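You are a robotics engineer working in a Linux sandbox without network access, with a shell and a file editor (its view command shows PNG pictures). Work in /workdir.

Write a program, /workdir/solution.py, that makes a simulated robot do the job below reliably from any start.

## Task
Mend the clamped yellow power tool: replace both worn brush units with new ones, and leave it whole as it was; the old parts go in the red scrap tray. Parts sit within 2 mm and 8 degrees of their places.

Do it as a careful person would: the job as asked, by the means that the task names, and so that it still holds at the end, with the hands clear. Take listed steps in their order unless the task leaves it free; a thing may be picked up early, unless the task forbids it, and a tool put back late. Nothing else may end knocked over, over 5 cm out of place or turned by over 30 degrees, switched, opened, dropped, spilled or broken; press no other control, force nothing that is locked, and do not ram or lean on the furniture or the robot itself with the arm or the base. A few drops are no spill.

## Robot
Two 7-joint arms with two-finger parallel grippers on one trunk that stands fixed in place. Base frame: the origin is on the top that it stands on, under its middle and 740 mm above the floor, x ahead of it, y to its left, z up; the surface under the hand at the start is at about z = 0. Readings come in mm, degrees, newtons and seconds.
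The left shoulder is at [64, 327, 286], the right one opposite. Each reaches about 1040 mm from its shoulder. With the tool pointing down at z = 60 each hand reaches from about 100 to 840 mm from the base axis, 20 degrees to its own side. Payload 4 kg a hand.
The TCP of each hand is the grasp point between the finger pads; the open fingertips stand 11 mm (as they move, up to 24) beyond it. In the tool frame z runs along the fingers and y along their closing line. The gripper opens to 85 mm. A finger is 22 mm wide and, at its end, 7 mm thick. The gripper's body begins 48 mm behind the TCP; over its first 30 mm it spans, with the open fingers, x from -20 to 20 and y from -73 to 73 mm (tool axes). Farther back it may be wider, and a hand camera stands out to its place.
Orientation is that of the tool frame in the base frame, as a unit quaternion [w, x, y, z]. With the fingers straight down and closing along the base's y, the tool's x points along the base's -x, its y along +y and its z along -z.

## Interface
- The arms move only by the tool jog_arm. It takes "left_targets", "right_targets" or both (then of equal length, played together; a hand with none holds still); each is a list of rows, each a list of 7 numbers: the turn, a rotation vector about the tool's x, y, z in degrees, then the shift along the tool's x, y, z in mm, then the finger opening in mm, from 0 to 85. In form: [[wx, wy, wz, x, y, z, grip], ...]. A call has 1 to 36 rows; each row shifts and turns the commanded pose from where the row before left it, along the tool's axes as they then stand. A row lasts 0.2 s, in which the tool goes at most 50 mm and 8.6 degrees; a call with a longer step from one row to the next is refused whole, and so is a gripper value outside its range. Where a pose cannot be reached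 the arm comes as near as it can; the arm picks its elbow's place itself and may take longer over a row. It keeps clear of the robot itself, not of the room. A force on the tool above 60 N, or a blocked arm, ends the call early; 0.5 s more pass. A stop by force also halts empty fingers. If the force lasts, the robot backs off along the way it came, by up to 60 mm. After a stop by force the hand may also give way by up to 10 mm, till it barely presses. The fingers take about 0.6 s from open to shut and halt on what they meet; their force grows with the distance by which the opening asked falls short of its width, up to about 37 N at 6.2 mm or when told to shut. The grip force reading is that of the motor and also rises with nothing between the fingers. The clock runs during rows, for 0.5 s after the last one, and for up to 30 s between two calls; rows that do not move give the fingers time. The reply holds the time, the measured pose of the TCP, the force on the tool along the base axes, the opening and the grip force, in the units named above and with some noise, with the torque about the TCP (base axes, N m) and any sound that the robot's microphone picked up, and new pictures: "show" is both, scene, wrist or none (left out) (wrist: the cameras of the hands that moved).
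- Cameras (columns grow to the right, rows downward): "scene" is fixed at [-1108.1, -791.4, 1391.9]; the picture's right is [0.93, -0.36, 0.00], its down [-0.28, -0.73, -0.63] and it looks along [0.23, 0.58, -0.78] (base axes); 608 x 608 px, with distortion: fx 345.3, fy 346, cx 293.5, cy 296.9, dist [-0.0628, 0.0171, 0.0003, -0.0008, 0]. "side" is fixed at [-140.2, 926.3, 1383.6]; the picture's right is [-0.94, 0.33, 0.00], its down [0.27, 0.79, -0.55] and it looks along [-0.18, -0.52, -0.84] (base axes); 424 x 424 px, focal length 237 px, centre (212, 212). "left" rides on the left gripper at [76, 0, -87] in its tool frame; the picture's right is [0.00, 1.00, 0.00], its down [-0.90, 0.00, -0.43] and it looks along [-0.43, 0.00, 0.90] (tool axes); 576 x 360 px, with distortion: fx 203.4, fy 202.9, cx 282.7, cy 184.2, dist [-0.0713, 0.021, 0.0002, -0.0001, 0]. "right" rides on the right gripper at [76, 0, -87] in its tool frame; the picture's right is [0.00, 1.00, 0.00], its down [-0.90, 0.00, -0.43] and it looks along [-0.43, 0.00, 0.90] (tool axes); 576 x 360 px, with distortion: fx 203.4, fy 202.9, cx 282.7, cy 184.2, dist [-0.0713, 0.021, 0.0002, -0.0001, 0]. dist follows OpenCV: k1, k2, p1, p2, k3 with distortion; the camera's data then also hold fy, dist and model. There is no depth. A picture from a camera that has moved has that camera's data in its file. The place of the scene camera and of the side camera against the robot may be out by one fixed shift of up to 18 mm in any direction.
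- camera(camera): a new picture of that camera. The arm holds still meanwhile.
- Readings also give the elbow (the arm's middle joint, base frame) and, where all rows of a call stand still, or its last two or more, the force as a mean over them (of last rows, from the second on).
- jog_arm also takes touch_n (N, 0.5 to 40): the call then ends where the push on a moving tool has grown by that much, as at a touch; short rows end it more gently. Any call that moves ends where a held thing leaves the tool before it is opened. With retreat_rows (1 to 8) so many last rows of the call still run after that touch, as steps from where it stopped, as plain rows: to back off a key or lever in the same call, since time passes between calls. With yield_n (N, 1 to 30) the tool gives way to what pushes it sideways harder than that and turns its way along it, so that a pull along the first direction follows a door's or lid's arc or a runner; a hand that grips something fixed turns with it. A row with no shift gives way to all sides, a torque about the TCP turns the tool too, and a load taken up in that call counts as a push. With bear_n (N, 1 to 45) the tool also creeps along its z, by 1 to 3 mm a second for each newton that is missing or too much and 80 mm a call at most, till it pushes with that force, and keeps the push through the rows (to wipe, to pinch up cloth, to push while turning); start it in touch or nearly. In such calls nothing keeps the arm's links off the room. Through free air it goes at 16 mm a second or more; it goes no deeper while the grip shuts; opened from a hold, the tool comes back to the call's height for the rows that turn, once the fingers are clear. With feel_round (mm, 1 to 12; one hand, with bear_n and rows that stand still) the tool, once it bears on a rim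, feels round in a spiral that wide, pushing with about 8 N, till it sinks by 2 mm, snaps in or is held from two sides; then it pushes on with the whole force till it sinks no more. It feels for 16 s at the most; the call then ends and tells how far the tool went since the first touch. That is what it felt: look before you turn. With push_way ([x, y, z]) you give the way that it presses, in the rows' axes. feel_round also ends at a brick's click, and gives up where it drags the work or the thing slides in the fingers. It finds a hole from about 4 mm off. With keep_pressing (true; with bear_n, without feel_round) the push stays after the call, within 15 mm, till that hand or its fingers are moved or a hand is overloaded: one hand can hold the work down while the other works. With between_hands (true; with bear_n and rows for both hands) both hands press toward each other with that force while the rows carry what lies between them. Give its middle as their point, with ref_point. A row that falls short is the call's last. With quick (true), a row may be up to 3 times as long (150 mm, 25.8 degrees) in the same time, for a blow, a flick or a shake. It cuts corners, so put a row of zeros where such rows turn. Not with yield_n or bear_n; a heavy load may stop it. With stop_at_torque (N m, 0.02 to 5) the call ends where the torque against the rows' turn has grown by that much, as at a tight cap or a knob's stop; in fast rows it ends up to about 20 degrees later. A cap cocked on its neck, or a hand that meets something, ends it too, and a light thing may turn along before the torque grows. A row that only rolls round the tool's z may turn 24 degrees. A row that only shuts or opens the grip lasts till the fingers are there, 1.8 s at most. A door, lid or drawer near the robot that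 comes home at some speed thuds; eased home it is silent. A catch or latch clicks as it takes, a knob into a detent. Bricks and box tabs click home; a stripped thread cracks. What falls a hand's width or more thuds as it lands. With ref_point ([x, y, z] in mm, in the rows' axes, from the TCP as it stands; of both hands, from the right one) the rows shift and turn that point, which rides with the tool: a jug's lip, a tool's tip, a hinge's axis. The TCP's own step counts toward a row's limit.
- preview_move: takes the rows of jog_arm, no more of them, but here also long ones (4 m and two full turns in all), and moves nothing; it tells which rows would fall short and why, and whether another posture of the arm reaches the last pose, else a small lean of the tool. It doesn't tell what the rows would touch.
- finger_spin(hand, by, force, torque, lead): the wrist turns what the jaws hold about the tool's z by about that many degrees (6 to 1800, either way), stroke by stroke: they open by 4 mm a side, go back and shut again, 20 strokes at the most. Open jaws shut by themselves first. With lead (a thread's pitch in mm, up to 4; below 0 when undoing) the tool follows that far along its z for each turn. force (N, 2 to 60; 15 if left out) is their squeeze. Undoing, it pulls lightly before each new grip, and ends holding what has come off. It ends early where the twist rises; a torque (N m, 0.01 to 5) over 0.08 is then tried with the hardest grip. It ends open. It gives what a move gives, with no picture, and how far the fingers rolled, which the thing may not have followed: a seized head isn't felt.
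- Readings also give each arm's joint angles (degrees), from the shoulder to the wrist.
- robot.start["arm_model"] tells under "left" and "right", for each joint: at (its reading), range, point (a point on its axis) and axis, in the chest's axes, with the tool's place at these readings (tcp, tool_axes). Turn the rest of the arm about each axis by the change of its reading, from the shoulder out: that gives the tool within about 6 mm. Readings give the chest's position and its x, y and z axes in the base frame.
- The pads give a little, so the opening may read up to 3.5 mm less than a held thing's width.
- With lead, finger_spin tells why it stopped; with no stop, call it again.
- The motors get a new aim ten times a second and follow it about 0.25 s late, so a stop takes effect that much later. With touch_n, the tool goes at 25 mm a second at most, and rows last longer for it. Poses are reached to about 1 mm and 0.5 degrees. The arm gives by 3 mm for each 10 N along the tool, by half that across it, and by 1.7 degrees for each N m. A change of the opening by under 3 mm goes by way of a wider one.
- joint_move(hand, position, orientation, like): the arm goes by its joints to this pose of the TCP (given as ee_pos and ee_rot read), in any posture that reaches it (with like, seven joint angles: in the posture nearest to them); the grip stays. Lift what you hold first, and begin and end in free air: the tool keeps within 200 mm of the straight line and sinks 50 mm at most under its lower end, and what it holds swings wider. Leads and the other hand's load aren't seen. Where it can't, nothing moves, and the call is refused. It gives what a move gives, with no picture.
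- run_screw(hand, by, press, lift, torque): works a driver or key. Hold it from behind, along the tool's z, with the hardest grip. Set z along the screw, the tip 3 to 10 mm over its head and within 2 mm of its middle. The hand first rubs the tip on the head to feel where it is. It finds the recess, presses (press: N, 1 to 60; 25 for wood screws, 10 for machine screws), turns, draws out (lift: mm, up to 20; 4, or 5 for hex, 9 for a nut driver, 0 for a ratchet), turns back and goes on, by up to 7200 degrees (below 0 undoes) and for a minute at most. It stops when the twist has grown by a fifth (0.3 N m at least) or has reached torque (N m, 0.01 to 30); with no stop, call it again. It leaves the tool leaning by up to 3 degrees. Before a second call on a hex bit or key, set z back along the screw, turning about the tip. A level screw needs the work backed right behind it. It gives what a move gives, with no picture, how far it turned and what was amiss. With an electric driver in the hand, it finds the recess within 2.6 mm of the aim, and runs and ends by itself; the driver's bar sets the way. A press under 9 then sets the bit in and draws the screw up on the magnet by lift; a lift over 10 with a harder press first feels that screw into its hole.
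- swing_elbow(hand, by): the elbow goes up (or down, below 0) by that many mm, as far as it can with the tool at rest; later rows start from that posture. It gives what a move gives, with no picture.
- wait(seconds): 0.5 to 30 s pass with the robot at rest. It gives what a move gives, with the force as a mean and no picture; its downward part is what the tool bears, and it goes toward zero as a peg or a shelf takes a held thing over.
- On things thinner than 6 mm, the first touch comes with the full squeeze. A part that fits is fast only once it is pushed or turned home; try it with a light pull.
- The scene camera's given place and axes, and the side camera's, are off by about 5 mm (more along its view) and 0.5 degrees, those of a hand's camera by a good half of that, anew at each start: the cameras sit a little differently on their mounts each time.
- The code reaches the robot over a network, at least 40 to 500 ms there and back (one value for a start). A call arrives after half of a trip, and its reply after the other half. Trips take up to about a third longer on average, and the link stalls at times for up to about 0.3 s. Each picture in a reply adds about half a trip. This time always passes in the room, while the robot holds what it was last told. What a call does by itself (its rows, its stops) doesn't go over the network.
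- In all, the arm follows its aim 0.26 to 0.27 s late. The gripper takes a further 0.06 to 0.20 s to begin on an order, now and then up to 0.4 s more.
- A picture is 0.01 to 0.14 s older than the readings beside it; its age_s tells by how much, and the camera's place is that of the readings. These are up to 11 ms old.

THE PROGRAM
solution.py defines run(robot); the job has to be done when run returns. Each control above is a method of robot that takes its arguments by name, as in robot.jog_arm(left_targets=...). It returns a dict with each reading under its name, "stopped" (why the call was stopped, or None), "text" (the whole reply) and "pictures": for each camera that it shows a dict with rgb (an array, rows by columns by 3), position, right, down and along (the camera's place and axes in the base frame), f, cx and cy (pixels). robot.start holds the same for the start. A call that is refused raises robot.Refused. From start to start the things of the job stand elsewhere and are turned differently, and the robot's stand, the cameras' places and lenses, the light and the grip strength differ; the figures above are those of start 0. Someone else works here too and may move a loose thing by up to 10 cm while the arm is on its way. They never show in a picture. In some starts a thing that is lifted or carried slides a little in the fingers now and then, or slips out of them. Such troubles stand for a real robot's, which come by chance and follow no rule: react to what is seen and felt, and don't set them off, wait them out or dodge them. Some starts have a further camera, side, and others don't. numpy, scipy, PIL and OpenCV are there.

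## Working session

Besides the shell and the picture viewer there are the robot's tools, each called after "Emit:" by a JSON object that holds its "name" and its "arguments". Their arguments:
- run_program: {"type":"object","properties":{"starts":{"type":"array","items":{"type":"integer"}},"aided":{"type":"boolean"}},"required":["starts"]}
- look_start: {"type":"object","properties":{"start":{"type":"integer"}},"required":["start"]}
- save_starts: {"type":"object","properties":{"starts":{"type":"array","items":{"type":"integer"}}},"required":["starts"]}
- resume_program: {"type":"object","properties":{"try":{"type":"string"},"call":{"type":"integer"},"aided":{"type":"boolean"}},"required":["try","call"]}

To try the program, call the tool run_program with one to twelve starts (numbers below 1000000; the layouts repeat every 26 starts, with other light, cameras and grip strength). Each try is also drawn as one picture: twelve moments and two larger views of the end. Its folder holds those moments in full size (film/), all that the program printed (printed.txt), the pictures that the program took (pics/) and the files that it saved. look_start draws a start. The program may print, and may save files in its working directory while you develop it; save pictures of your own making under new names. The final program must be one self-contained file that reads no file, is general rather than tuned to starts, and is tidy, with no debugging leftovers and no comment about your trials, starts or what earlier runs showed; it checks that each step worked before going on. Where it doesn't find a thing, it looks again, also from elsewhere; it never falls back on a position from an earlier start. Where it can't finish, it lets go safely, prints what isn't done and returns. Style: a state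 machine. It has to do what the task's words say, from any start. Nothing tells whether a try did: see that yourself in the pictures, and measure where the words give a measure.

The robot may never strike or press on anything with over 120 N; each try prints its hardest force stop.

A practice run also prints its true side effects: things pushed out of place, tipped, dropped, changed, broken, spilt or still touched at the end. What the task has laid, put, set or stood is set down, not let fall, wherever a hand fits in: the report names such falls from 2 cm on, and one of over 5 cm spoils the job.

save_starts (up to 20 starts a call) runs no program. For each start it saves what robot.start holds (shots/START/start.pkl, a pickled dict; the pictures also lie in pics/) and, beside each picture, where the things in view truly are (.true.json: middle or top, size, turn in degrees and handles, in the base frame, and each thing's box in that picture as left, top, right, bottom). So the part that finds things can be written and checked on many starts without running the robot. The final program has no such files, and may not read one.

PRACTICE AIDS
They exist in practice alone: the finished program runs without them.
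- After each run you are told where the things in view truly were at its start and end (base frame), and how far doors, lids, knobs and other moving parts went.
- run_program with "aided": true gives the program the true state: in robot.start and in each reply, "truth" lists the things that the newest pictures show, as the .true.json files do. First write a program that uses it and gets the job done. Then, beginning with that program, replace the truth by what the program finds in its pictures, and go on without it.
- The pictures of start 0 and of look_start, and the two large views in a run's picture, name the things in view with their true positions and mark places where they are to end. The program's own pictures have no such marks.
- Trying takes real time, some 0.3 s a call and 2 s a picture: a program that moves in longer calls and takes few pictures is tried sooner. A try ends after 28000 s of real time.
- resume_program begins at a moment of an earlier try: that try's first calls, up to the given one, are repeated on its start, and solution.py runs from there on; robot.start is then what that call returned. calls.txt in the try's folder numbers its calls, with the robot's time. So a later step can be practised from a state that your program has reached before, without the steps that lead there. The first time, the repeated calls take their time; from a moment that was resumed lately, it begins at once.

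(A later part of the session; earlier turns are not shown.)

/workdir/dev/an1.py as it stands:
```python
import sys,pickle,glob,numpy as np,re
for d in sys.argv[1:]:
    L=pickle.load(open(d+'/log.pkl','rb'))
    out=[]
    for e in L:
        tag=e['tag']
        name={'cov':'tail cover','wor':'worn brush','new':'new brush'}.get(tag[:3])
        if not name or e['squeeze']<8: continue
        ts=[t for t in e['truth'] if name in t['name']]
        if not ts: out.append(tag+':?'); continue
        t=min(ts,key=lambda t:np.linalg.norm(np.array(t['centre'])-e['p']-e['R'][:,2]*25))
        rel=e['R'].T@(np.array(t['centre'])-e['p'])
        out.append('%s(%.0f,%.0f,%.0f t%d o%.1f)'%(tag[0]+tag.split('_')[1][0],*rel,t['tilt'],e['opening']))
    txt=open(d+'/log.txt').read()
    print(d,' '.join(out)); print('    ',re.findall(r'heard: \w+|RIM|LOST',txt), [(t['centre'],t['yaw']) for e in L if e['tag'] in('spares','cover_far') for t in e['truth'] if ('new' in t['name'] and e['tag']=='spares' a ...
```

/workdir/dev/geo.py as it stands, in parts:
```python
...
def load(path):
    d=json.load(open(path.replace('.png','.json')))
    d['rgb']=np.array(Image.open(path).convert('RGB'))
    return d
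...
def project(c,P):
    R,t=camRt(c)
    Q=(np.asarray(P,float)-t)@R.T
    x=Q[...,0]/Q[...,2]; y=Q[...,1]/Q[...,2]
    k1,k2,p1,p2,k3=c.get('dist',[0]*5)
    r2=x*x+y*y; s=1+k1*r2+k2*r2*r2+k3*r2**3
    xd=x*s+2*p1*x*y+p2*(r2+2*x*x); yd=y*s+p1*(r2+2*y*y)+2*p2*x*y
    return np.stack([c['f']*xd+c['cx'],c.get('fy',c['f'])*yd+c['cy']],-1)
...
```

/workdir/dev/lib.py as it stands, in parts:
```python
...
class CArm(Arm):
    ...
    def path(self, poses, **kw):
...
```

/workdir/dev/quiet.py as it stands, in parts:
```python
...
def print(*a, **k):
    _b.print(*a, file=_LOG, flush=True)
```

```bash
cd /workdir; python3 dev/an1.py runs/017_start{13,14,15,16,17,18,19,20,21,22,23,24} | sed 's/ o[0-9.]*//g'; for s in 16 21; do grep -B12 -A6 LOST runs/017_start$s/log.txt | grep -v "tail cover\|worn brush" | cut -c1-200; done; tail -22 runs/016_start1/log.txt | grep -v "T " | cut -c1-250; tail -28 runs/016_start4/log.txt | grep -v "worn" | cut -c1-250
```

```text
runs/017_start13 cg(0,0,10 t0) ch(-0,0,10 t0) ch(0,-0,10 t0) wh(3,-0,28 t1) wh(3,-0,28 t23) wh(-6,-0,28 t1) wh(-6,-0,28 t23) ng(3,0,28 t1) nh(3,-0,28 t1) nh(3,0,29 t1) no(3,-0,29 t0) ni(3,-0,28 t0) ng(4,0,28 t1) nh(4,-0,29 t1) nh(4,-0,29 t1) no(4,-0,28 t1) ni(4,0,28 t1) cg(-1,-0,10 t0) ch(-0,0,9 t0) co(0,-0,10 t1) co(-0,-0,10 t0)
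     ['heard: pop', 'heard: snap'] [([13.0, 115.0, 17.0], -98.0), ([19.0, 159.0, 17.0], -90.0), ([19.0, 159.0, 17.0], -90.0), ([330.0, -329.0, 12.0], -90.0)]
runs/017_start14 cg(-1,0,10 t0) ch(-2,0,11 t0) ch(-1,0,11 t0) wh(3,0,29 t1) wh(3,0,28 t23) wh(-6,-1,28 t1) wh(-7,-0,28 t23) ng(3,0,28 t1) nh(4,-0,28 t1) nh(4,0,28 t1) no(4,0,29 t1) ni(3,-0,28 t0) ng(2,-0,28 t1) nh(3,0,28 t1) nh(3,-1,28 t1) no(2,1,28 t1) ni(2,-0,28 t2) cg(-2,0,11 t0) ch(-2,0,11 t0) co(-2,-0,10 t1) co(-2,0,11 t0)
     ['heard: pop', 'RIM', 'heard: snap', 'heard: pop'] [([0.0, 178.0, 17.0], -119.0), ([21.0, 217.0, 17.0], -111.0), ([21.0, 217.0, 17.0], -111.0), ([329.0, -331.0, 12.0], -90.0)]
runs/017_start15 cg(-0,0,11 t0) ch(0,-0,11 t0) ch(-0,-0,10 t0) wh(4,1,29 t1) wh(4,0,29 t21) wh(-5,0,29 t1) wh(-5,-0,29 t21) ng(4,-0,28 t0) nh(4,0,29 t0) nh(5,-0,28 t2) no(4,0,28 t2) ni(4,-0,28 t0) ng(5,1,28 t1) nh(5,0,29 t1) nh(5,0,28 t1) no(5,0,28 t1) ni(5,-0,29 t0) cg(-1,-0,10 t0) ch(-0,0,10 t0) co(-0,0,10 t0) co(0,0,10 t0)
     ['heard: pop', 'heard: snap'] [([6.0, 105.0, 17.0], -81.0), ([-1.0, 148.0, 17.0], -73.0), ([-1.0, 148.0, 17.0], -73.0), ([330.0, -331.0, 12.0], -90.0)]
runs/017_start16 cg(0,0,10 t0) ch(-1,-0,10 t0) ch(-0,-0,10 t0) wh(3,1,29 t1) wh(3,0,28 t21) wh(-4,0,27 t1) wh(-4,0,27 t23) ng(5,-0,28 t1) nh(5,-0,28 t1) nh(4,0,28 t1) no(5,0,28 t1) ni(5,-0,28 t1)
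     ['heard: pop', 'LOST'] [([12.0, 144.0, 17.0], -101.0), ([20.0, 187.0, 17.0], -93.0), ([20.0, 187.0, 17.0], -93.0)]
runs/017_start17 cg(0,0,11 t0) ch(-0,-0,11 t0) ch(-0,0,10 t0) wh(4,0,29 t2) wh(4,1,29 t20) wh(-5,-0,29 t0) wh(-5,-0,28 t22) ng(4,0,28 t1) nh(4,-0,28 t1) nh(4,0,28 t1) no(4,-0,28 t1) ni(3,-0,28 t0) ng(3,0,27 t0) nh(4,0,28 t0) nh(4,-0,27 t1) no(3,0,27 t1) ni(3,0,27 t0) cg(-1,1,10 t0) ch(-0,1,10 t0) co(-1,-0,10 t0) co(-0,0,10 t0)
     ['heard: pop', 'heard: snap'] [([22.0, 156.0, 17.0], -97.0), ([28.0, 200.0, 17.0], -89.0), ([28.0, 200.0, 17.0], -89.0), ([330.0, -330.0, 12.0], -90.0)]
runs/017_start18 cg(0,-0,10 t0) ch(-1,0,10 t0) ch(-0,0,10 t0) wh(3,1,27 t1) wh(4,0,27 t22) wh(-6,0,29 t1) wh(-6,-0,28 t22) ng(4,0,27 t0) nh(4,0,28 t0) nh(4,-0,28 t0) no(4,0,28 t0) ni(4,-0,28 t0) ng(3,-0,29 t1) nh(3,-0,29 t1) nh(3,0,29 t1) no(3,1,29 t1) ni(3,0,29 t1) cg(0,0,10 t0) ch(0,0,10 t0) co(-0,0,10 t0) co(0,0,10 t0)
     ['heard: pop', 'heard: snap'] [([4.0, 153.0, 17.0], -107.0), ([17.0, 195.0, 17.0], -99.0), ([17.0, 195.0, 17.0], -99.0), ([329.0, -330.0, 12.0], -90.0)]
runs/017_start19 cg(0,0,9 t0) ch(0,0,8 t0) ch(0,0,9 t0) wh(4,1,29 t1) wh(5,0,27 t21) wh(-6,0,28 t0) wh(-6,-0,28 t22) ng(3,-0,28 t1) nh(3,-0,28 t1) nh(3,0,28 t1) no(2,0,28 t1) ni(3,0,27 t1) ng(4,0,27 t0) nh(4,-0,28 t0) nh(4,-1,28 t0) no(3,-0,28 t0) ni(4,-0,28 t0) cg(-1,0,10 t0) ch(-1,0,10 t1) co(-1,-0,9 t1) co(-1,-0,10 t0)
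     ['heard: pop', 'RIM', 'heard: snap', 'heard: pop'] [([22.0, 170.0, 17.0], -67.0), ([5.0, 210.0, 17.0], -59.0), ([5.0, 210.0, 17.0], -59.0), ([329.0, -330.0, 12.0], -90.0)]
runs/017_start20 cg(1,-0,11 t0) ch(1,-1,10 t0) ch(-0,0,10 t0) wh(3,1,29 t2) wh(3,1,28 t19) wh(-6,0,29 t1) wh(-6,-0,29 t21) ng(4,0,28 t1) nh(4,-0,29 t1) nh(4,-0,28 t1) no(4,0,29 t1) ni(4,-0,29 t1) ng(3,-0,28 t0) nh(3,1,28 t0) nh(3,0,28 t1) no(3,0,28 t1) ni(3,0,27 t1) cg(0,0,10 t0) ch(1,-0,9 t0) co(1,-0,9 t1) co(1,-0,10 t0)
     ['heard: pop', 'RIM', 'heard: snap'] [([-1.0, 140.0, 17.0], -87.0), ([-4.0, 184.0, 17.0], -79.0), ([-4.0, 184.0, 17.0], -79.0), ([329.0, -330.0, 12.0], -90.0)]
runs/017_start21 cg(-0,0,10 t0) ch(-1,0,10 t0) ch(-1,-1,9 t0) wh(3,-0,29 t2) wh(4,2,29 t20) wh(-6,-0,28 t0) wh(-6,-0,29 t22) ng(3,1,28 t1) nh(3,0,28 t1) nh(4,0,28 t1) no(4,1,28 t1) ni(3,0,29 t0)
     ['heard: pop', 'LOST'] [([5.0, 188.0, 17.0], -108.0), ([19.0, 230.0, 17.0], -100.0), ([19.0, 230.0, 17.0], -100.0)]
runs/017_start22 cg(1,0,10 t0) ch(0,0,10 t0) ch(0,-0,10 t0) wh(3,-0,28 t1) wh(3,-0,28 t23) wh(-6,0,28 t0) wh(-6,-0,28 t22) ng(4,-0,28 t0) nh(5,-1,28 t0) nh(4,-0,28 t0) no(4,-0,28 t0) ni(4,-0,28 t0) ng(5,0,27 t1) nh(5,1,28 t1) nh(5,-0,28 t1) no(4,-0,28 t1) ni(5,0,28 t1) cg(-1,-0,10 t0) ch(-1,0,9 t0) co(-1,-1,10 t0) co(-0,-0,10 t0)
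     ['heard: pop', 'heard: snap', 'heard: pop'] [([-3.0, 154.0, 17.0], -92.0), ([-1.0, 198.0, 17.0], -84.0), ([-1.0, 198.0, 17.0], -84.0), ([329.0, -330.0, 12.0], -90.0)]
runs/017_start23 cg(-0,0,10 t0) ch(-0,0,10 t0) ch(-1,0,11 t0) wh(3,0,29 t1) wh(4,-0,28 t22) wh(-4,0,27 t0) wh(-4,-0,27 t22) ng(4,-0,28 t1) nh(3,-0,28 t1) nh(3,0,28 t1) no(3,0,28 t1) ni(3,-0,28 t1) ng(4,-0,28 t1) nh(4,0,29 t1) nh(4,1,29 t1) no(4,-0,29 t1) ni(4,0,29 t1) cg(-0,0,9 t0) ch(0,-0,9 t0) co(-0,0,9 t0) co(0,0,10 t0)
     ['heard: pop', 'heard: snap'] [([16.0, 144.0, 17.0], -78.0), ([7.0, 187.0, 17.0], -70.0), ([7.0, 187.0, 17.0], -70.0), ([330.0, -330.0, 12.0], -90.0)]
runs/017_start24 cg(-0,0,11 t0) ch(-0,-0,10 t0) ch(-1,0,10 t0) wh(3,-0,28 t0) wh(4,-1,27 t22) wh(-5,-0,28 t1) wh(-5,0,28 t21) ng(4,-0,28 t1) nh(3,0,28 t0) nh(4,-0,28 t0) no(4,0,28 t0) ni(3,0,28 t0) ng(3,-0,28 t1) nh(3,-0,29 t1) nh(3,-1,29 t1) no(3,-0,28 t1) ni(2,0,28 t1) cg(0,-0,10 t0) ch(-0,0,10 t0) co(0,-0,10 t0) co(0,0,10 t0)
     ['heard: pop', 'heard: snap'] [([-4.0, 144.0, 17.0], -119.0), ([17.0, 183.0, 17.0], -111.0), ([17.0, 183.0, 17.0], -111.0), ([330.0, -331.0, 12.0], -90.0)]
     T new_near new brush unit [27.0, 158.0, 17.0] [16.0, 15.0, 25.0] yaw -98.0 tilt 0 [4.0, 29.0] rel [ -4.8 -29.2  47.1]
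t135.8 aim [ 24.  186.8  45. ] err [-0.1 -0.2  7.2] [-0.1 -0.2  0. ] f [0.9 0.2 0.5] open 32.0 0.1 stopped in row 5 (right hand): the force on the tool changed by as much as was asked; the commanded p
t136.6 aim [ 24.1 186.9  46.4] err [0.3 2.5 3.9] [0.2 0.1 0. ] f [0.4 2.1 5.2] open 32.3 0.0  
t137.4 aim [ 23.7 184.9  42.2] err [0.1 2.2 3.9] [0.1 0.1 0.2] f [1.3 1.4 7.3] open 33.6 0.1  
t138.2 aim [ 23.9 184.6  41.3] err [-0.   2.6  3.6] [0.3 0.1 0.3] f [-0.5  1.7  4.6] open 33.9 0.0  
t139.0 aim [ 24.  184.3  41.4] err [0.5 2.2 3.5] [0.5 0.2 0.4] f [-0.9  0.7  4.8] open 33.9 0.0  
t140.3 aim [ 24.  184.3  41.4] err [0.8 0.9 0.2] [ 0.1 -0.3  0.4] f [-0.4 -0.6 -0.3] open 3.9 0.0  
t141.3 aim [ 24.  184.3  41.4] err [0.8 1.  0.3] [ 0.2 -0.3  0.4] f [0.8 0.2 0.3] open 3.9 0.0  
     T new_gripped new brush unit [29.0, 163.0, 12.0] [16.0, 15.0, 25.0] yaw -93.0 tilt 90 [4.0, 20.0] rel [ -5.1 -22.1  29.7]
t143.2 aim [ 24.  186.8  85. ] err [ 0.1 -0.6 -0.8] [ 0.2 -0.3  0.4] f [0.1 0.2 0.6] open 3.9 0.0  
LOST
     T lost new brush unit [29.0, 163.0, 12.0] [16.0, 15.0, 25.0] yaw -69.0 tilt 90 [4.0, 20.0] rel [ -5.6 -22.9  72.2]
t144.9 aim [ 24.  186.8  85. ] err [ 0.3 -0.4 -0.5] [-0.1 -0.3  0.1] f [0.2 0.5 0. ] open 84.8 0.0  
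t147.3 aim [ 24.  186.8 250. ] err [0.7 1.5 0.3] [-0.1 -0.3  0.1] f [-0.6 -0.1  0.2] open 84.8 0.1  
t150.3 aim [200.   0. 300.] err [-0.5  0.7  0.8] [-0.1 -0.1 -0.2] f [0.  0.3 0.5] open 84.8 0.1  
     T lost2 new brush unit [168.0, 17.0, 59.0] [16.0, 15.0, 25.0] yaw -90.0 tilt 0 [46.0, 71.0] rel [ 32.   16.7 241.7]
     T new_near new brush unit [19.0, 230.0, 17.0] [16.0, 15.0, 25.0] yaw -100.0 tilt 0 [4.0, 29.0] rel [13.8 19.3 66. ]
t189.1 aim [ 22.9 229.3  45. ] err [  5.9 -19.6  18.3] [-0.  -0.2  0.1] f [ 0.3 -0.9 -0.8] open 31.8 0.1  
t190.3 aim [ 18.3 245.   30.4] err [  9.1 -28.4  26.8] [-0.  -0.4  0.2] f [ 0.3 -0.4  0.4] open 31.8 0.0  
t191.5 aim [ 14.7 255.2  20.6] err [ 12.6 -38.6  36.4] [ 0.1 -0.6  0.3] f [-0.5 -0.3 -0.6] open 31.8 0.1  
t192.7 aim [ 11.2 265.3  11. ] err [ 16.1 -48.7  46. ] [ 0.1 -0.7  0.4] f [0.2 0.  0.5] open 31.8 0.0  
t193.9 aim [  7.7 275.5   1.4] err [ 19.6 -58.9  55.6] [ 0.2 -0.9  0.5] f [-0.5 -0.6 -0.1] open 31.8 0.1  
t195.7 aim [  7.7 275.5   1.4] err [ 19.6 -58.9  55.5] [ 0.2 -0.9  0.5] f [0.4 0.2 0.2] open 5.9 0.0  
t197.2 aim [  7.7 275.5   1.4] err [ 19.6 -58.9  55.5] [ 0.2 -0.9  0.5] f [-1.1 -0.7  0.2] open 5.9 0.2  
     T new_gripped new brush unit [19.0, 230.0, 17.0] [16.0, 15.0, 25.0] yaw -100.0 tilt 0 [4.0, 29.0] rel [10.6 11.7 39.9]
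t200.3 aim [ 22.9 229.3  85. ] err [ 17.4 -59.1  56.7] [ 0.1 -0.5  0.4] f [-0.4  0.5 -0.4] open 5.9 0.1  
LOST
     T lost new brush unit [19.0, 230.0, 17.0] [16.0, 15.0, 25.0] yaw -100.0 tilt 0 [4.0, 29.0] rel [ 31.1  55.2 124.8]
t203.2 aim [ 22.9 229.3  85. ] err [ 17.4 -59.   56.7] [ 0.  -0.5  0.4] f [-0.3  0.8 -0.3] open 85.0 0.1  
t206.0 aim [ 22.9 229.3 250. ] err [ 16.3 -59.3  56.5] [ 0.1 -0.5  0.4] f [-0.2  0.6  0.4] open 85.0 0.1  
t209.5 aim [200.   0. 300.] err [ 16.4 -57.6  57.9] [ 0.2 -0.8  0.3] f [ 0.1 -0.3  0.4] open 85.0 0.1  
     T lost2 new brush unit [169.0, 17.0, 59.0] [16.0, 15.0, 25.0] yaw -90.0 tilt 0 [46.0, 71.0] rel [ 51.1  73.7 298.5]
t199.3 aim [150.9   4.1 104. ] err [0.6 1.9 0.9] [-0.   0.2  0.2] f [-1.  -0.5 -0.3] open 57.8 28.2  
t200.2 aim [150.4   2.6 103.3] err [0.3 1.5 0.4] [-0.   0.3  0.3] f [ 0.4 -0.2 -0.1] open 57.8 27.7  
t201.0 aim [150.6   2.6 103.5] err [1.4 1.4 1.3] [-0.2 -0.2 -0.1] f [0.3 0.3 0.3] open 57.8 27.5  
t201.8 aim [149.7   2.7 102.9] err [0.7 0.3 0.4] [-0.2  0.1 -0.3] f [0.4 0.2 0.3] open 57.8 27.4  
t202.6 aim [150.1   3.5 103.4] err [1.  1.9 1.5] [-0.1  0.1 -0.1] f [ 0.6  0.1 -1. ] open 57.8 27.6  
t204.6 aim [150.9   5.1  86. ] err [0.  0.9 0.9] [-0.3 -0.  -0.2] f [ 0.6 -3.1  0.5] open 57.8 27.4  
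t205.8 aim [150.9   5.1  86. ] err [0.  0.9 0.8] [-0.3  0.1 -0.2] f [-0.1 -3.5  1. ] open 57.8 27.4  
t208.7 aim [150.9   5.1  70. ] err [ 0.4 -0.2  8.3] [-0.2  0.2 -0.2] f [-0.3 -1.3  0.4] open 57.8 27.7 stopped in row 11 (right hand): the force on the tool changed by as much as was asked; the commanded pose now lies on the row's line, as far along 
t209.9 aim [150.9   5.1  78.3] err [ 0.4 -0.1 -0. ] [-0.2  0.2 -0.2] f [-0.7 -2.2  1.1] open 57.8 27.4  
t211.3 aim [150.9   5.1  78.3] err [ 0.4  0.8 -0.3] [ 0.3  0.1 -0.2] f [ 0.1  0.1 -1.2] open 84.9 0.0  heard: pop
t213.1 aim [150.9   5.1 123. ] err [0.9 1.1 0.3] [ 0.3  0.1 -0.2] f [0.4 0.8 0.8] open 84.9 0.1  
t217.0 aim [230. -20. 250.] err [ 0.6  0.3 -1.1] [-0.3  0.1 -0. ] f [-0.7  0.1  0.2] open 84.9 0.0  
t191.2 aim [ 329.7 -329.6   22. ] err [-0.8 -0.3  0.2] [ 0.1 -0.1  0.1] f [-0.6  0.8 -0.1] open 85.2 0.1  
t192.1 aim [ 330.3 -329.4   21.8] err [-0.7  0.5  0.6] [ 0.1 -0.3  0.1] f [-0.2  1.1 -0.5] open 85.2 0.0  
t192.9 aim [ 330.4 -329.9   21.5] err [-0.6  0.1 -0.2] [-0.   0.1 -0. ] f [-0.3  0.4  0.1] open 85.2 0.1  
t193.8 aim [ 330.3 -329.8   22.1] err [-0.4  0.2 -0.1] [-0.   0.2 -0.2] f [ 0.6  0.6 -0.5] open 85.2 0.0  
t195.4 aim [ 330.3 -329.8   22.1] err [-0.4  0.2 -0.1] [-0.   0.2 -0.2] f [-0.6  0.1 -0.1] open 58.0 31.7  
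t196.4 aim [ 330.3 -329.8   22.1] err [-0.4  0.2 -0.1] [-0.   0.2 -0.2] f [-0.4  0.2 -0.5] open 58.0 31.6  
     T cover_gripped2 tail cover [330.0, -330.0, 12.0] [89.0, 58.0, 24.0] yaw -90.0 tilt 0 [0.0, 25.0] rel [-0.4  0.1 10. ]
t198.5 aim [ 329.7 -329.6   72. ] err [-1.   0.  -0.3] [-0.1 -0.1 -0.2] f [ 0.1 -0.2  0. ] open 58.0 31.9  
t202.6 aim [151.2   1.  114. ] err [-1.5 -0.   1. ] [ 0.  -0.  -0.2] f [-0.7 -0.1  0. ] open 57.5 31.4  
     T cover_held2 tail cover [150.0, 1.0, 99.0] [89.0, 58.0, 24.0] yaw -90.0 tilt 5 [85.0, 114.0] rel [ 0.   0.3 16. ]
t204.2 aim [151.2   4.  105. ] err [-1.4 -0.3 -0.1] [ 0.  -0.  -0.2] f [ 0.2  0.  -1.1] open 57.5 31.9  
t205.1 aim [152.3   4.2 105.1] err [-1.1  0.1  0. ] [ 0.  -0.  -0.3] f [0.2 0.6 0.5] open 57.5 31.9  
t207.1 aim [151.2   5.   87. ] err [-0.2 -0.3  0.6] [ 0.  -0.3 -0.2] f [2.2 0.1 1. ] open 57.5 32.0  
t208.4 aim [151.2   5.   87. ] err [-0.2 -0.4  0.7] [ 0.1 -0.2 -0.2] f [2.4 0.  0.4] open 57.5 32.2  
     T cover_over tail cover [151.0, 4.0, 72.0] [89.0, 58.0, 24.0] yaw -90.0 tilt 4 [57.0, 86.0] rel [-0.6 -0.1 15.7]
t210.7 aim [151.2   5.   71. ] err [-0.3 -0.3 15.1] [-0.2 -0.4 -0.3] f [-0.2 -1.1  0.2] open 57.5 32.1 stopped in row 7 (right hand): the force on the tool changed by as much as was asked; the commanded pose now lies on the row's line, as far along a
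t211.9 aim [151.2   5.   86.1] err [-0.2 -0.3 -0. ] [ 0.1 -0.2 -0. ] f [4.4 0.  0.3] open 57.5 31.8  
     T cover_on tail cover [152.0, 5.0, 71.0] [89.0, 58.0, 24.0] yaw -90.0 tilt 4 [57.0, 84.0] rel [ 0.3  0.9 15.1]
t213.5 aim [151.2   5.   86.1] err [-1.2 -0.1 -0.3] [ 0.1 -0.2 -0. ] f [ 0.   0.2 -0.3] open 85.2 0.1  
t215.4 aim [151.2   5.  124. ] err [-1.2  0.1  0.1] [ 0.1 -0.2 -0. ] f [-0.2  0.  -0.6] open 85.2 0.0  
     T cover_done tail cover [151.0, 4.0, 70.0] [89.0, 58.0, 24.0] yaw -90.0 tilt 0 [57.0, 82.0] rel [-1.2  0.8 54.1]
t219.4 aim [230. -20. 250.] err [-1.3 -0.2 -0.3] [-0.   0.1 -0. ] f [-0.5 -0.9  0.4] open 85.2 0.0  
     T end tail cover [151.0, 4.0, 70.0] [89.0, 58.0, 24.0] yaw -90.0 tilt 0 [57.0, 82.0] rel [ 77.3  24.2 179.9]
```

```bash
cd /workdir; cat > dev/data.py <<'E'
import pickle,glob,numpy as np,cv2,sys
sys.path.insert(0,'/workdir/dev')
from geo import *
RUNS={0:'runs/015_start0'}
RUNS.update({s:f'runs/016_start{s}' for s in range(1,13)}); RUNS.update({s:f'runs/017_start{s}' for s in range(13,25)})
def log(s): return pickle.load(open('/workdir/'+(RUNS[s] if isinstance(s,int) else s)+'/log.pkl','rb'))
def tagged(L,tag): return [e for e in L if e['tag']==tag]
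def crop(pic,P,half,scale):
    u,v=project(pic,np.array(P,float))
    M=np.array([[scale,0,(half-u)*scale],[0,scale,(half-v)*scale]])
    return cv2.warpAffine(pic['rgb'],M,(2*half*scale,2*half*scale),flags=cv2.INTER_CUBIC)
def sheet(ims,cols,out):
    h=max(i.shape[0] for i in ims); w=max(i.shape[1] for i in ims)
    W=np.zeros((h*((len(ims)+cols-1)//cols),w*cols,3),np.uint8)
    for k,i in enumerate(ims): W[h*(k//cols):h*(k//cols)+i.shape[0],w*(k%cols):w*(k%cols)+i.shape[1]]=i if i.ndim==3 else i[...,None]
    cv2.imwrite('/workdir/tmp/'+out,W[...,::-1])
E
python3 - <<'E'
import sys; sys.path.insert(0,'/workdir/dev')
from data import *
ims=[]
for s in (0,1,2,3,5,8,10,14):
    L=log(s)
    for tag in ('spares','new_far','new_near','new_gripped','new_held','new_over'):
        e=tagged(L,tag)[0]
        ts=[t for t in e['truth'] if 'new' in t['name']]
        t=min(ts,key=lambda t:np.linalg.norm(np.array(t['centre'])-e['p']))
        ims.append(crop(e['pic'],t['centre'],28,4))
sheet(ims,6,'m1.png')
ims=[cv2.resize(tagged(log(s),'survey')[0]['pic']['rgb'],None,fx=0.75,fy=0.75,interpolation=cv2.INTER_AREA) for s in range(20)]
sheet(ims,4,'m2.png')
E
```

```text
(no output)
```

View /workdir/tmp/m1.png

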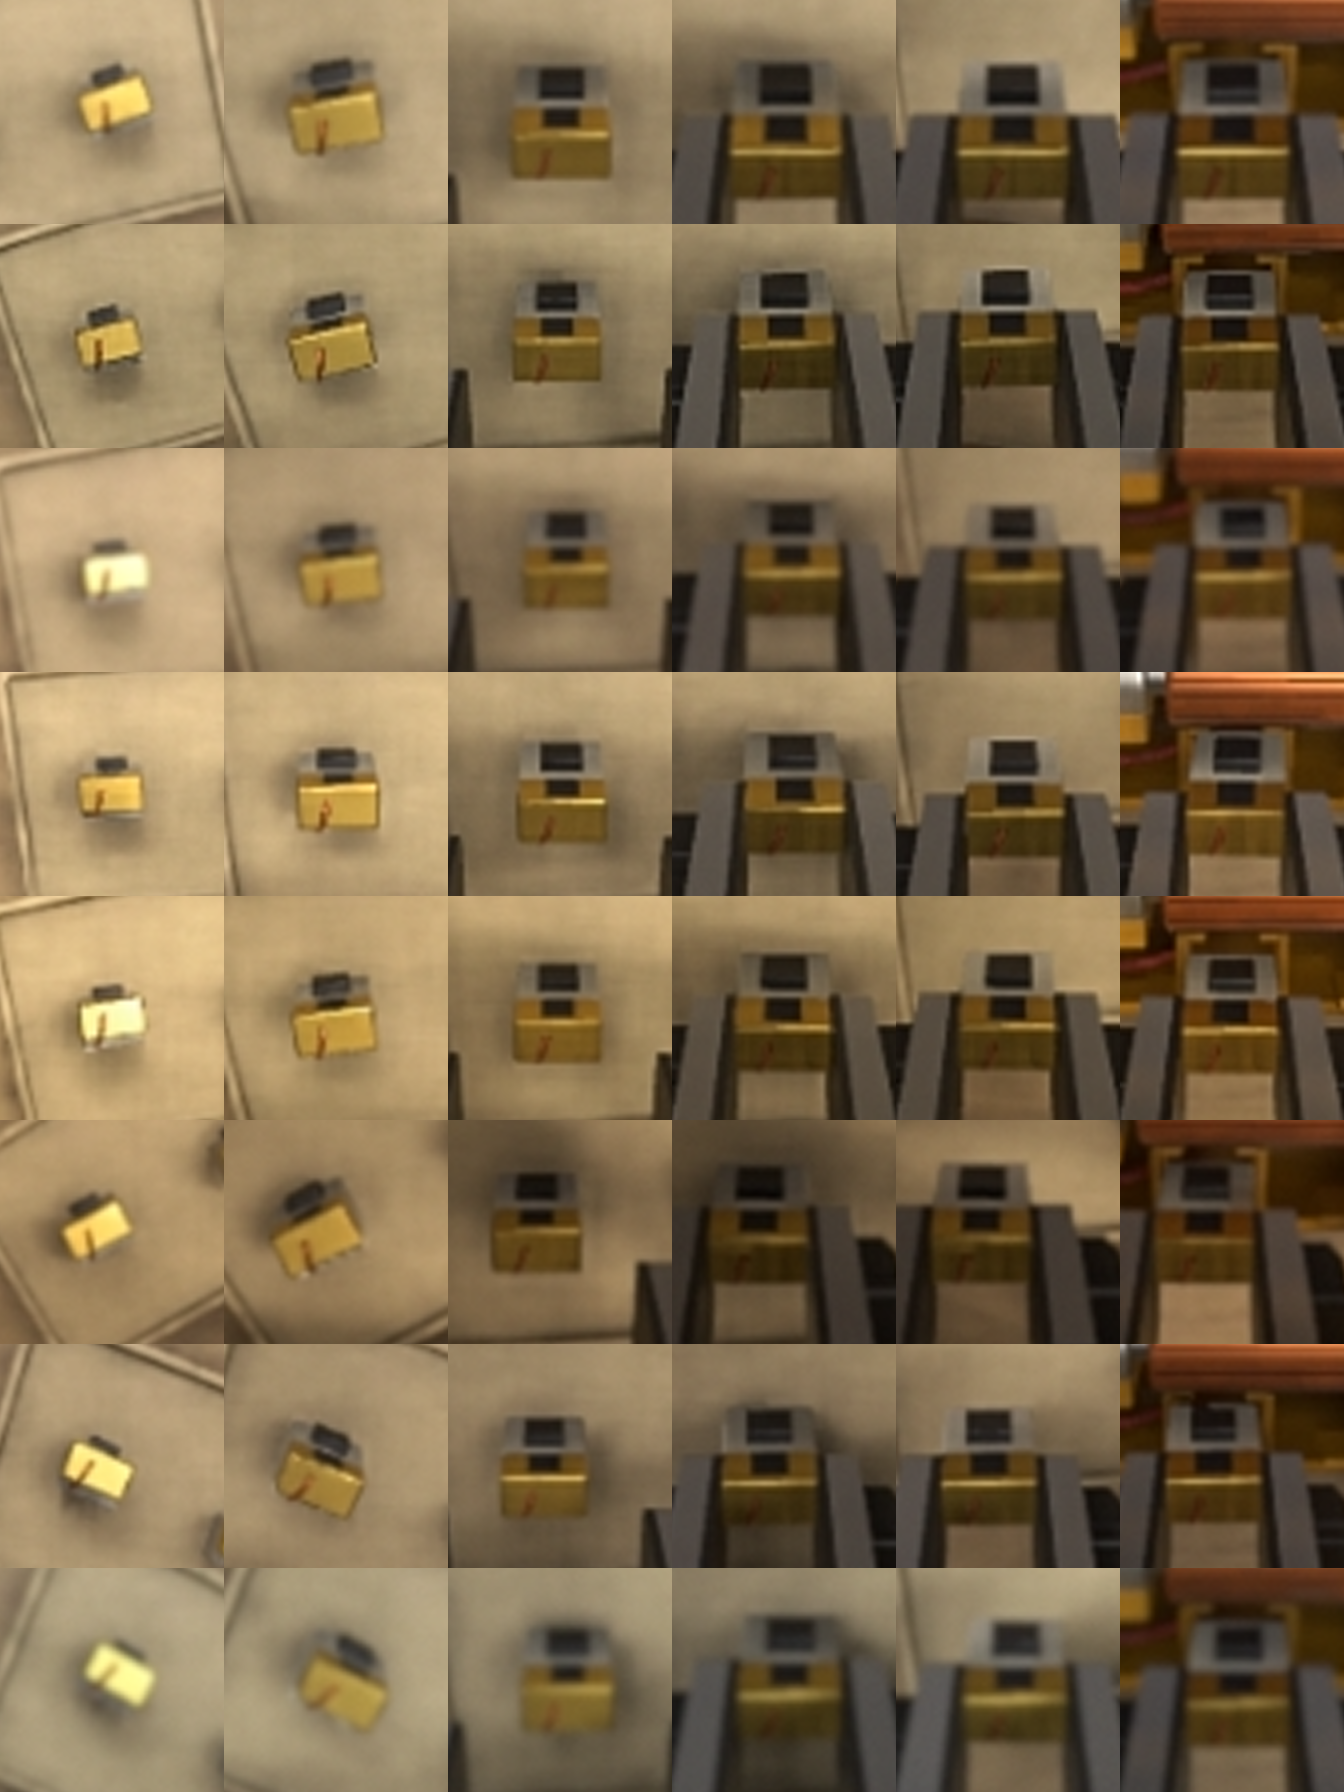

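View /workdir/tmp/m2.png

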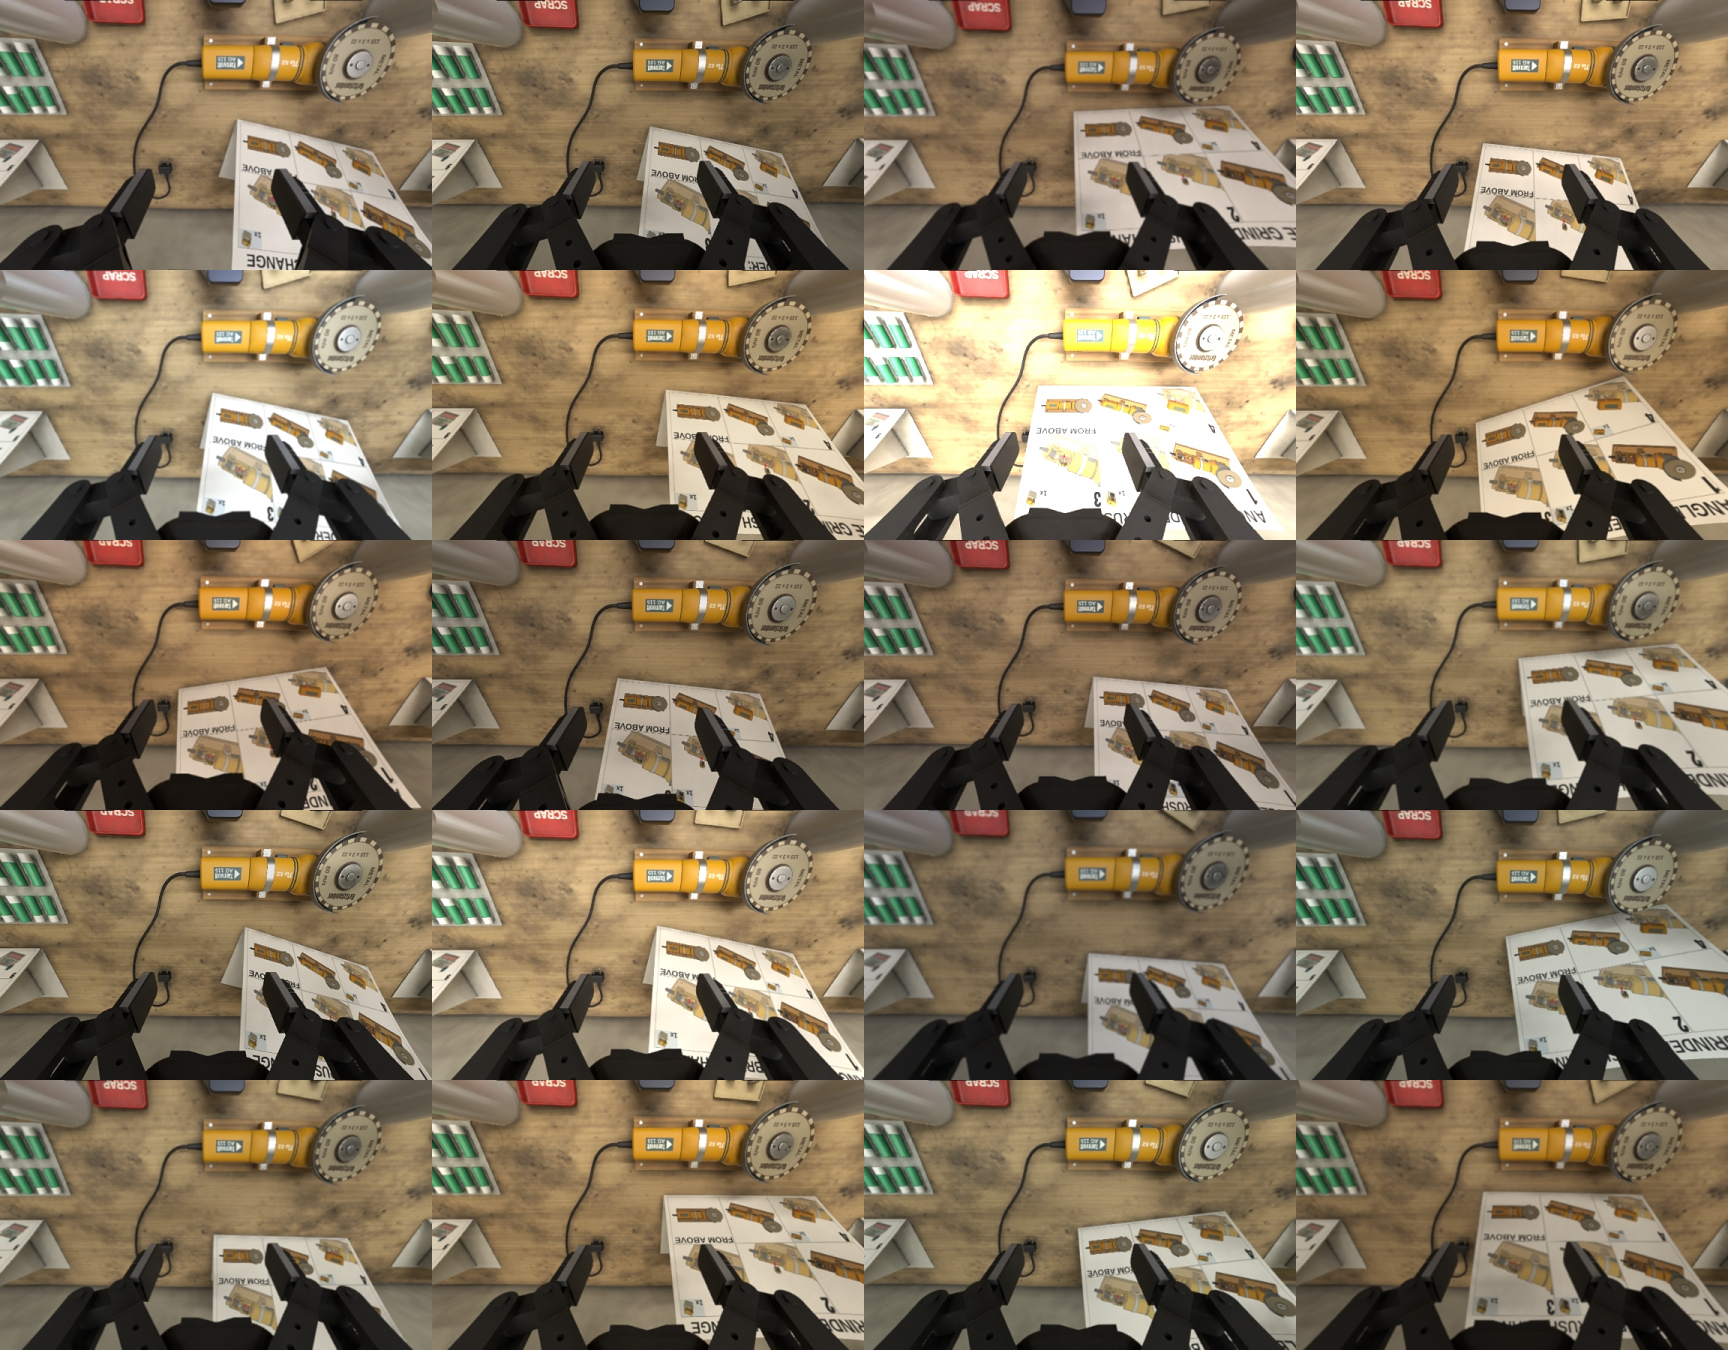

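```bash
cd /workdir; python3 - <<'E'
import sys; sys.path.insert(0,'/workdir/dev')
from data import *
L=log(6)
print([(i,e['tag']) for i,e in enumerate(L)])
ims=[L[i]['pic']['rgb'] for i in (1,2,4,7,9,11,13,15,17,21,22,24,27,28,29,39,42,44)]
sheet(ims,3,'m1.png')
for s in range(25):
    e=tagged(log(s),'cal')[0]; im=e['pic']['rgb'][:200]
    print(s,np.median(im.reshape(-1,3),0),(im.max(2)>=254).mean().round(3),round(e['pic']['f'],1),e['pic']['cx'],e['pic']['cy'])
E
```

```text
[(0, 'survey'), (1, 'cal'), (2, 'cal'), (3, 'cal'), (4, 'cal'), (5, 'cal'), (6, 'cover_near'), (7, 'cover_at'), (8, 'cover_gripped'), (9, 'cover_held'), (10, 'cover_held'), (11, 'cover_put'), (12, 'open'), (13, 'open'), (14, 'worn_near'), (15, 'worn_held'), (16, 'worn_held'), (17, 'scrap'), (18, 'worn_near'), (19, 'worn_held'), (20, 'worn_held'), (21, 'scrap'), (22, 'empty'), (23, 'spares'), (24, 'new_far'), (25, 'new_near'), (26, 'new_gripped'), (27, 'new_held'), (28, 'new_held'), (29, 'new_over'), (30, 'new_in'), (31, 'new_done'), (32, 'spares'), (33, 'new_far'), (34, 'new_near'), (35, 'new_gripped'), (36, 'new_held'), (37, 'new_held'), (38, 'new_over'), (39, 'new_in'), (40, 'new_done'), (41, 'both_in'), (42, 'cover_far'), (43, 'cover_near2'), (44, 'cover_gripped2'), (45, 'cover_held2'), (46, 'cover_over'), (47, 'cover_on'), (48, 'cover_done'), (49, 'end')]
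0 [156. 124.  86.] 0.005 203.4 282.7 184.2
1 [132. 108.  74.] 0.002 203.4 282.7 184.2
2 [136. 106.  75.] 0.0 203.4 282.7 184.2
3 [160. 124.  86.] 0.008 203.4 282.7 184.2
4 [155. 132.  99.] 0.005 203.4 282.7 184.2
5 [157. 121.  78.] 0.002 203.4 282.7 184.2
6 [254. 236. 171.] 0.58 203.4 282.7 184.2
7 [139. 106.  67.] 0.0 203.4 282.7 184.2
8 [136. 103.  67.] 0.002 203.4 282.7 184.2
9 [134. 104.  70.] 0.0 203.4 282.7 184.2
10 [136. 106.  75.] 0.002 203.4 282.7 184.2
11 [149. 121.  83.] 0.004 203.4 282.7 184.2
12 [144. 117.  79.] 0.001 203.4 282.7 184.2
13 [173. 140.  97.] 0.02 203.4 282.7 184.2
14 [126.5 104.   76. ] 0.001 203.4 282.7 184.2
15 [123. 104.  74.] 0.002 203.4 282.7 184.2
16 [135. 110.  77.] 0.002 203.4 282.7 184.2
17 [150. 117.  77.] 0.006 203.4 282.7 184.2
18 [134. 111.  77.] 0.003 203.4 282.7 184.2
19 [113.  88.  59.] 0.0 203.4 282.7 184.2
20 [185. 151. 105.] 0.047 203.4 282.7 184.2
21 [116.  93.  67.] 0.0 203.4 282.7 184.2
22 [130.  99.  63.] 0.001 203.4 282.7 184.2
23 [155. 119.  79.] 0.003 203.4 282.7 184.2
24 [117.  94.  67.] 0.0 203.4 282.7 184.2
```

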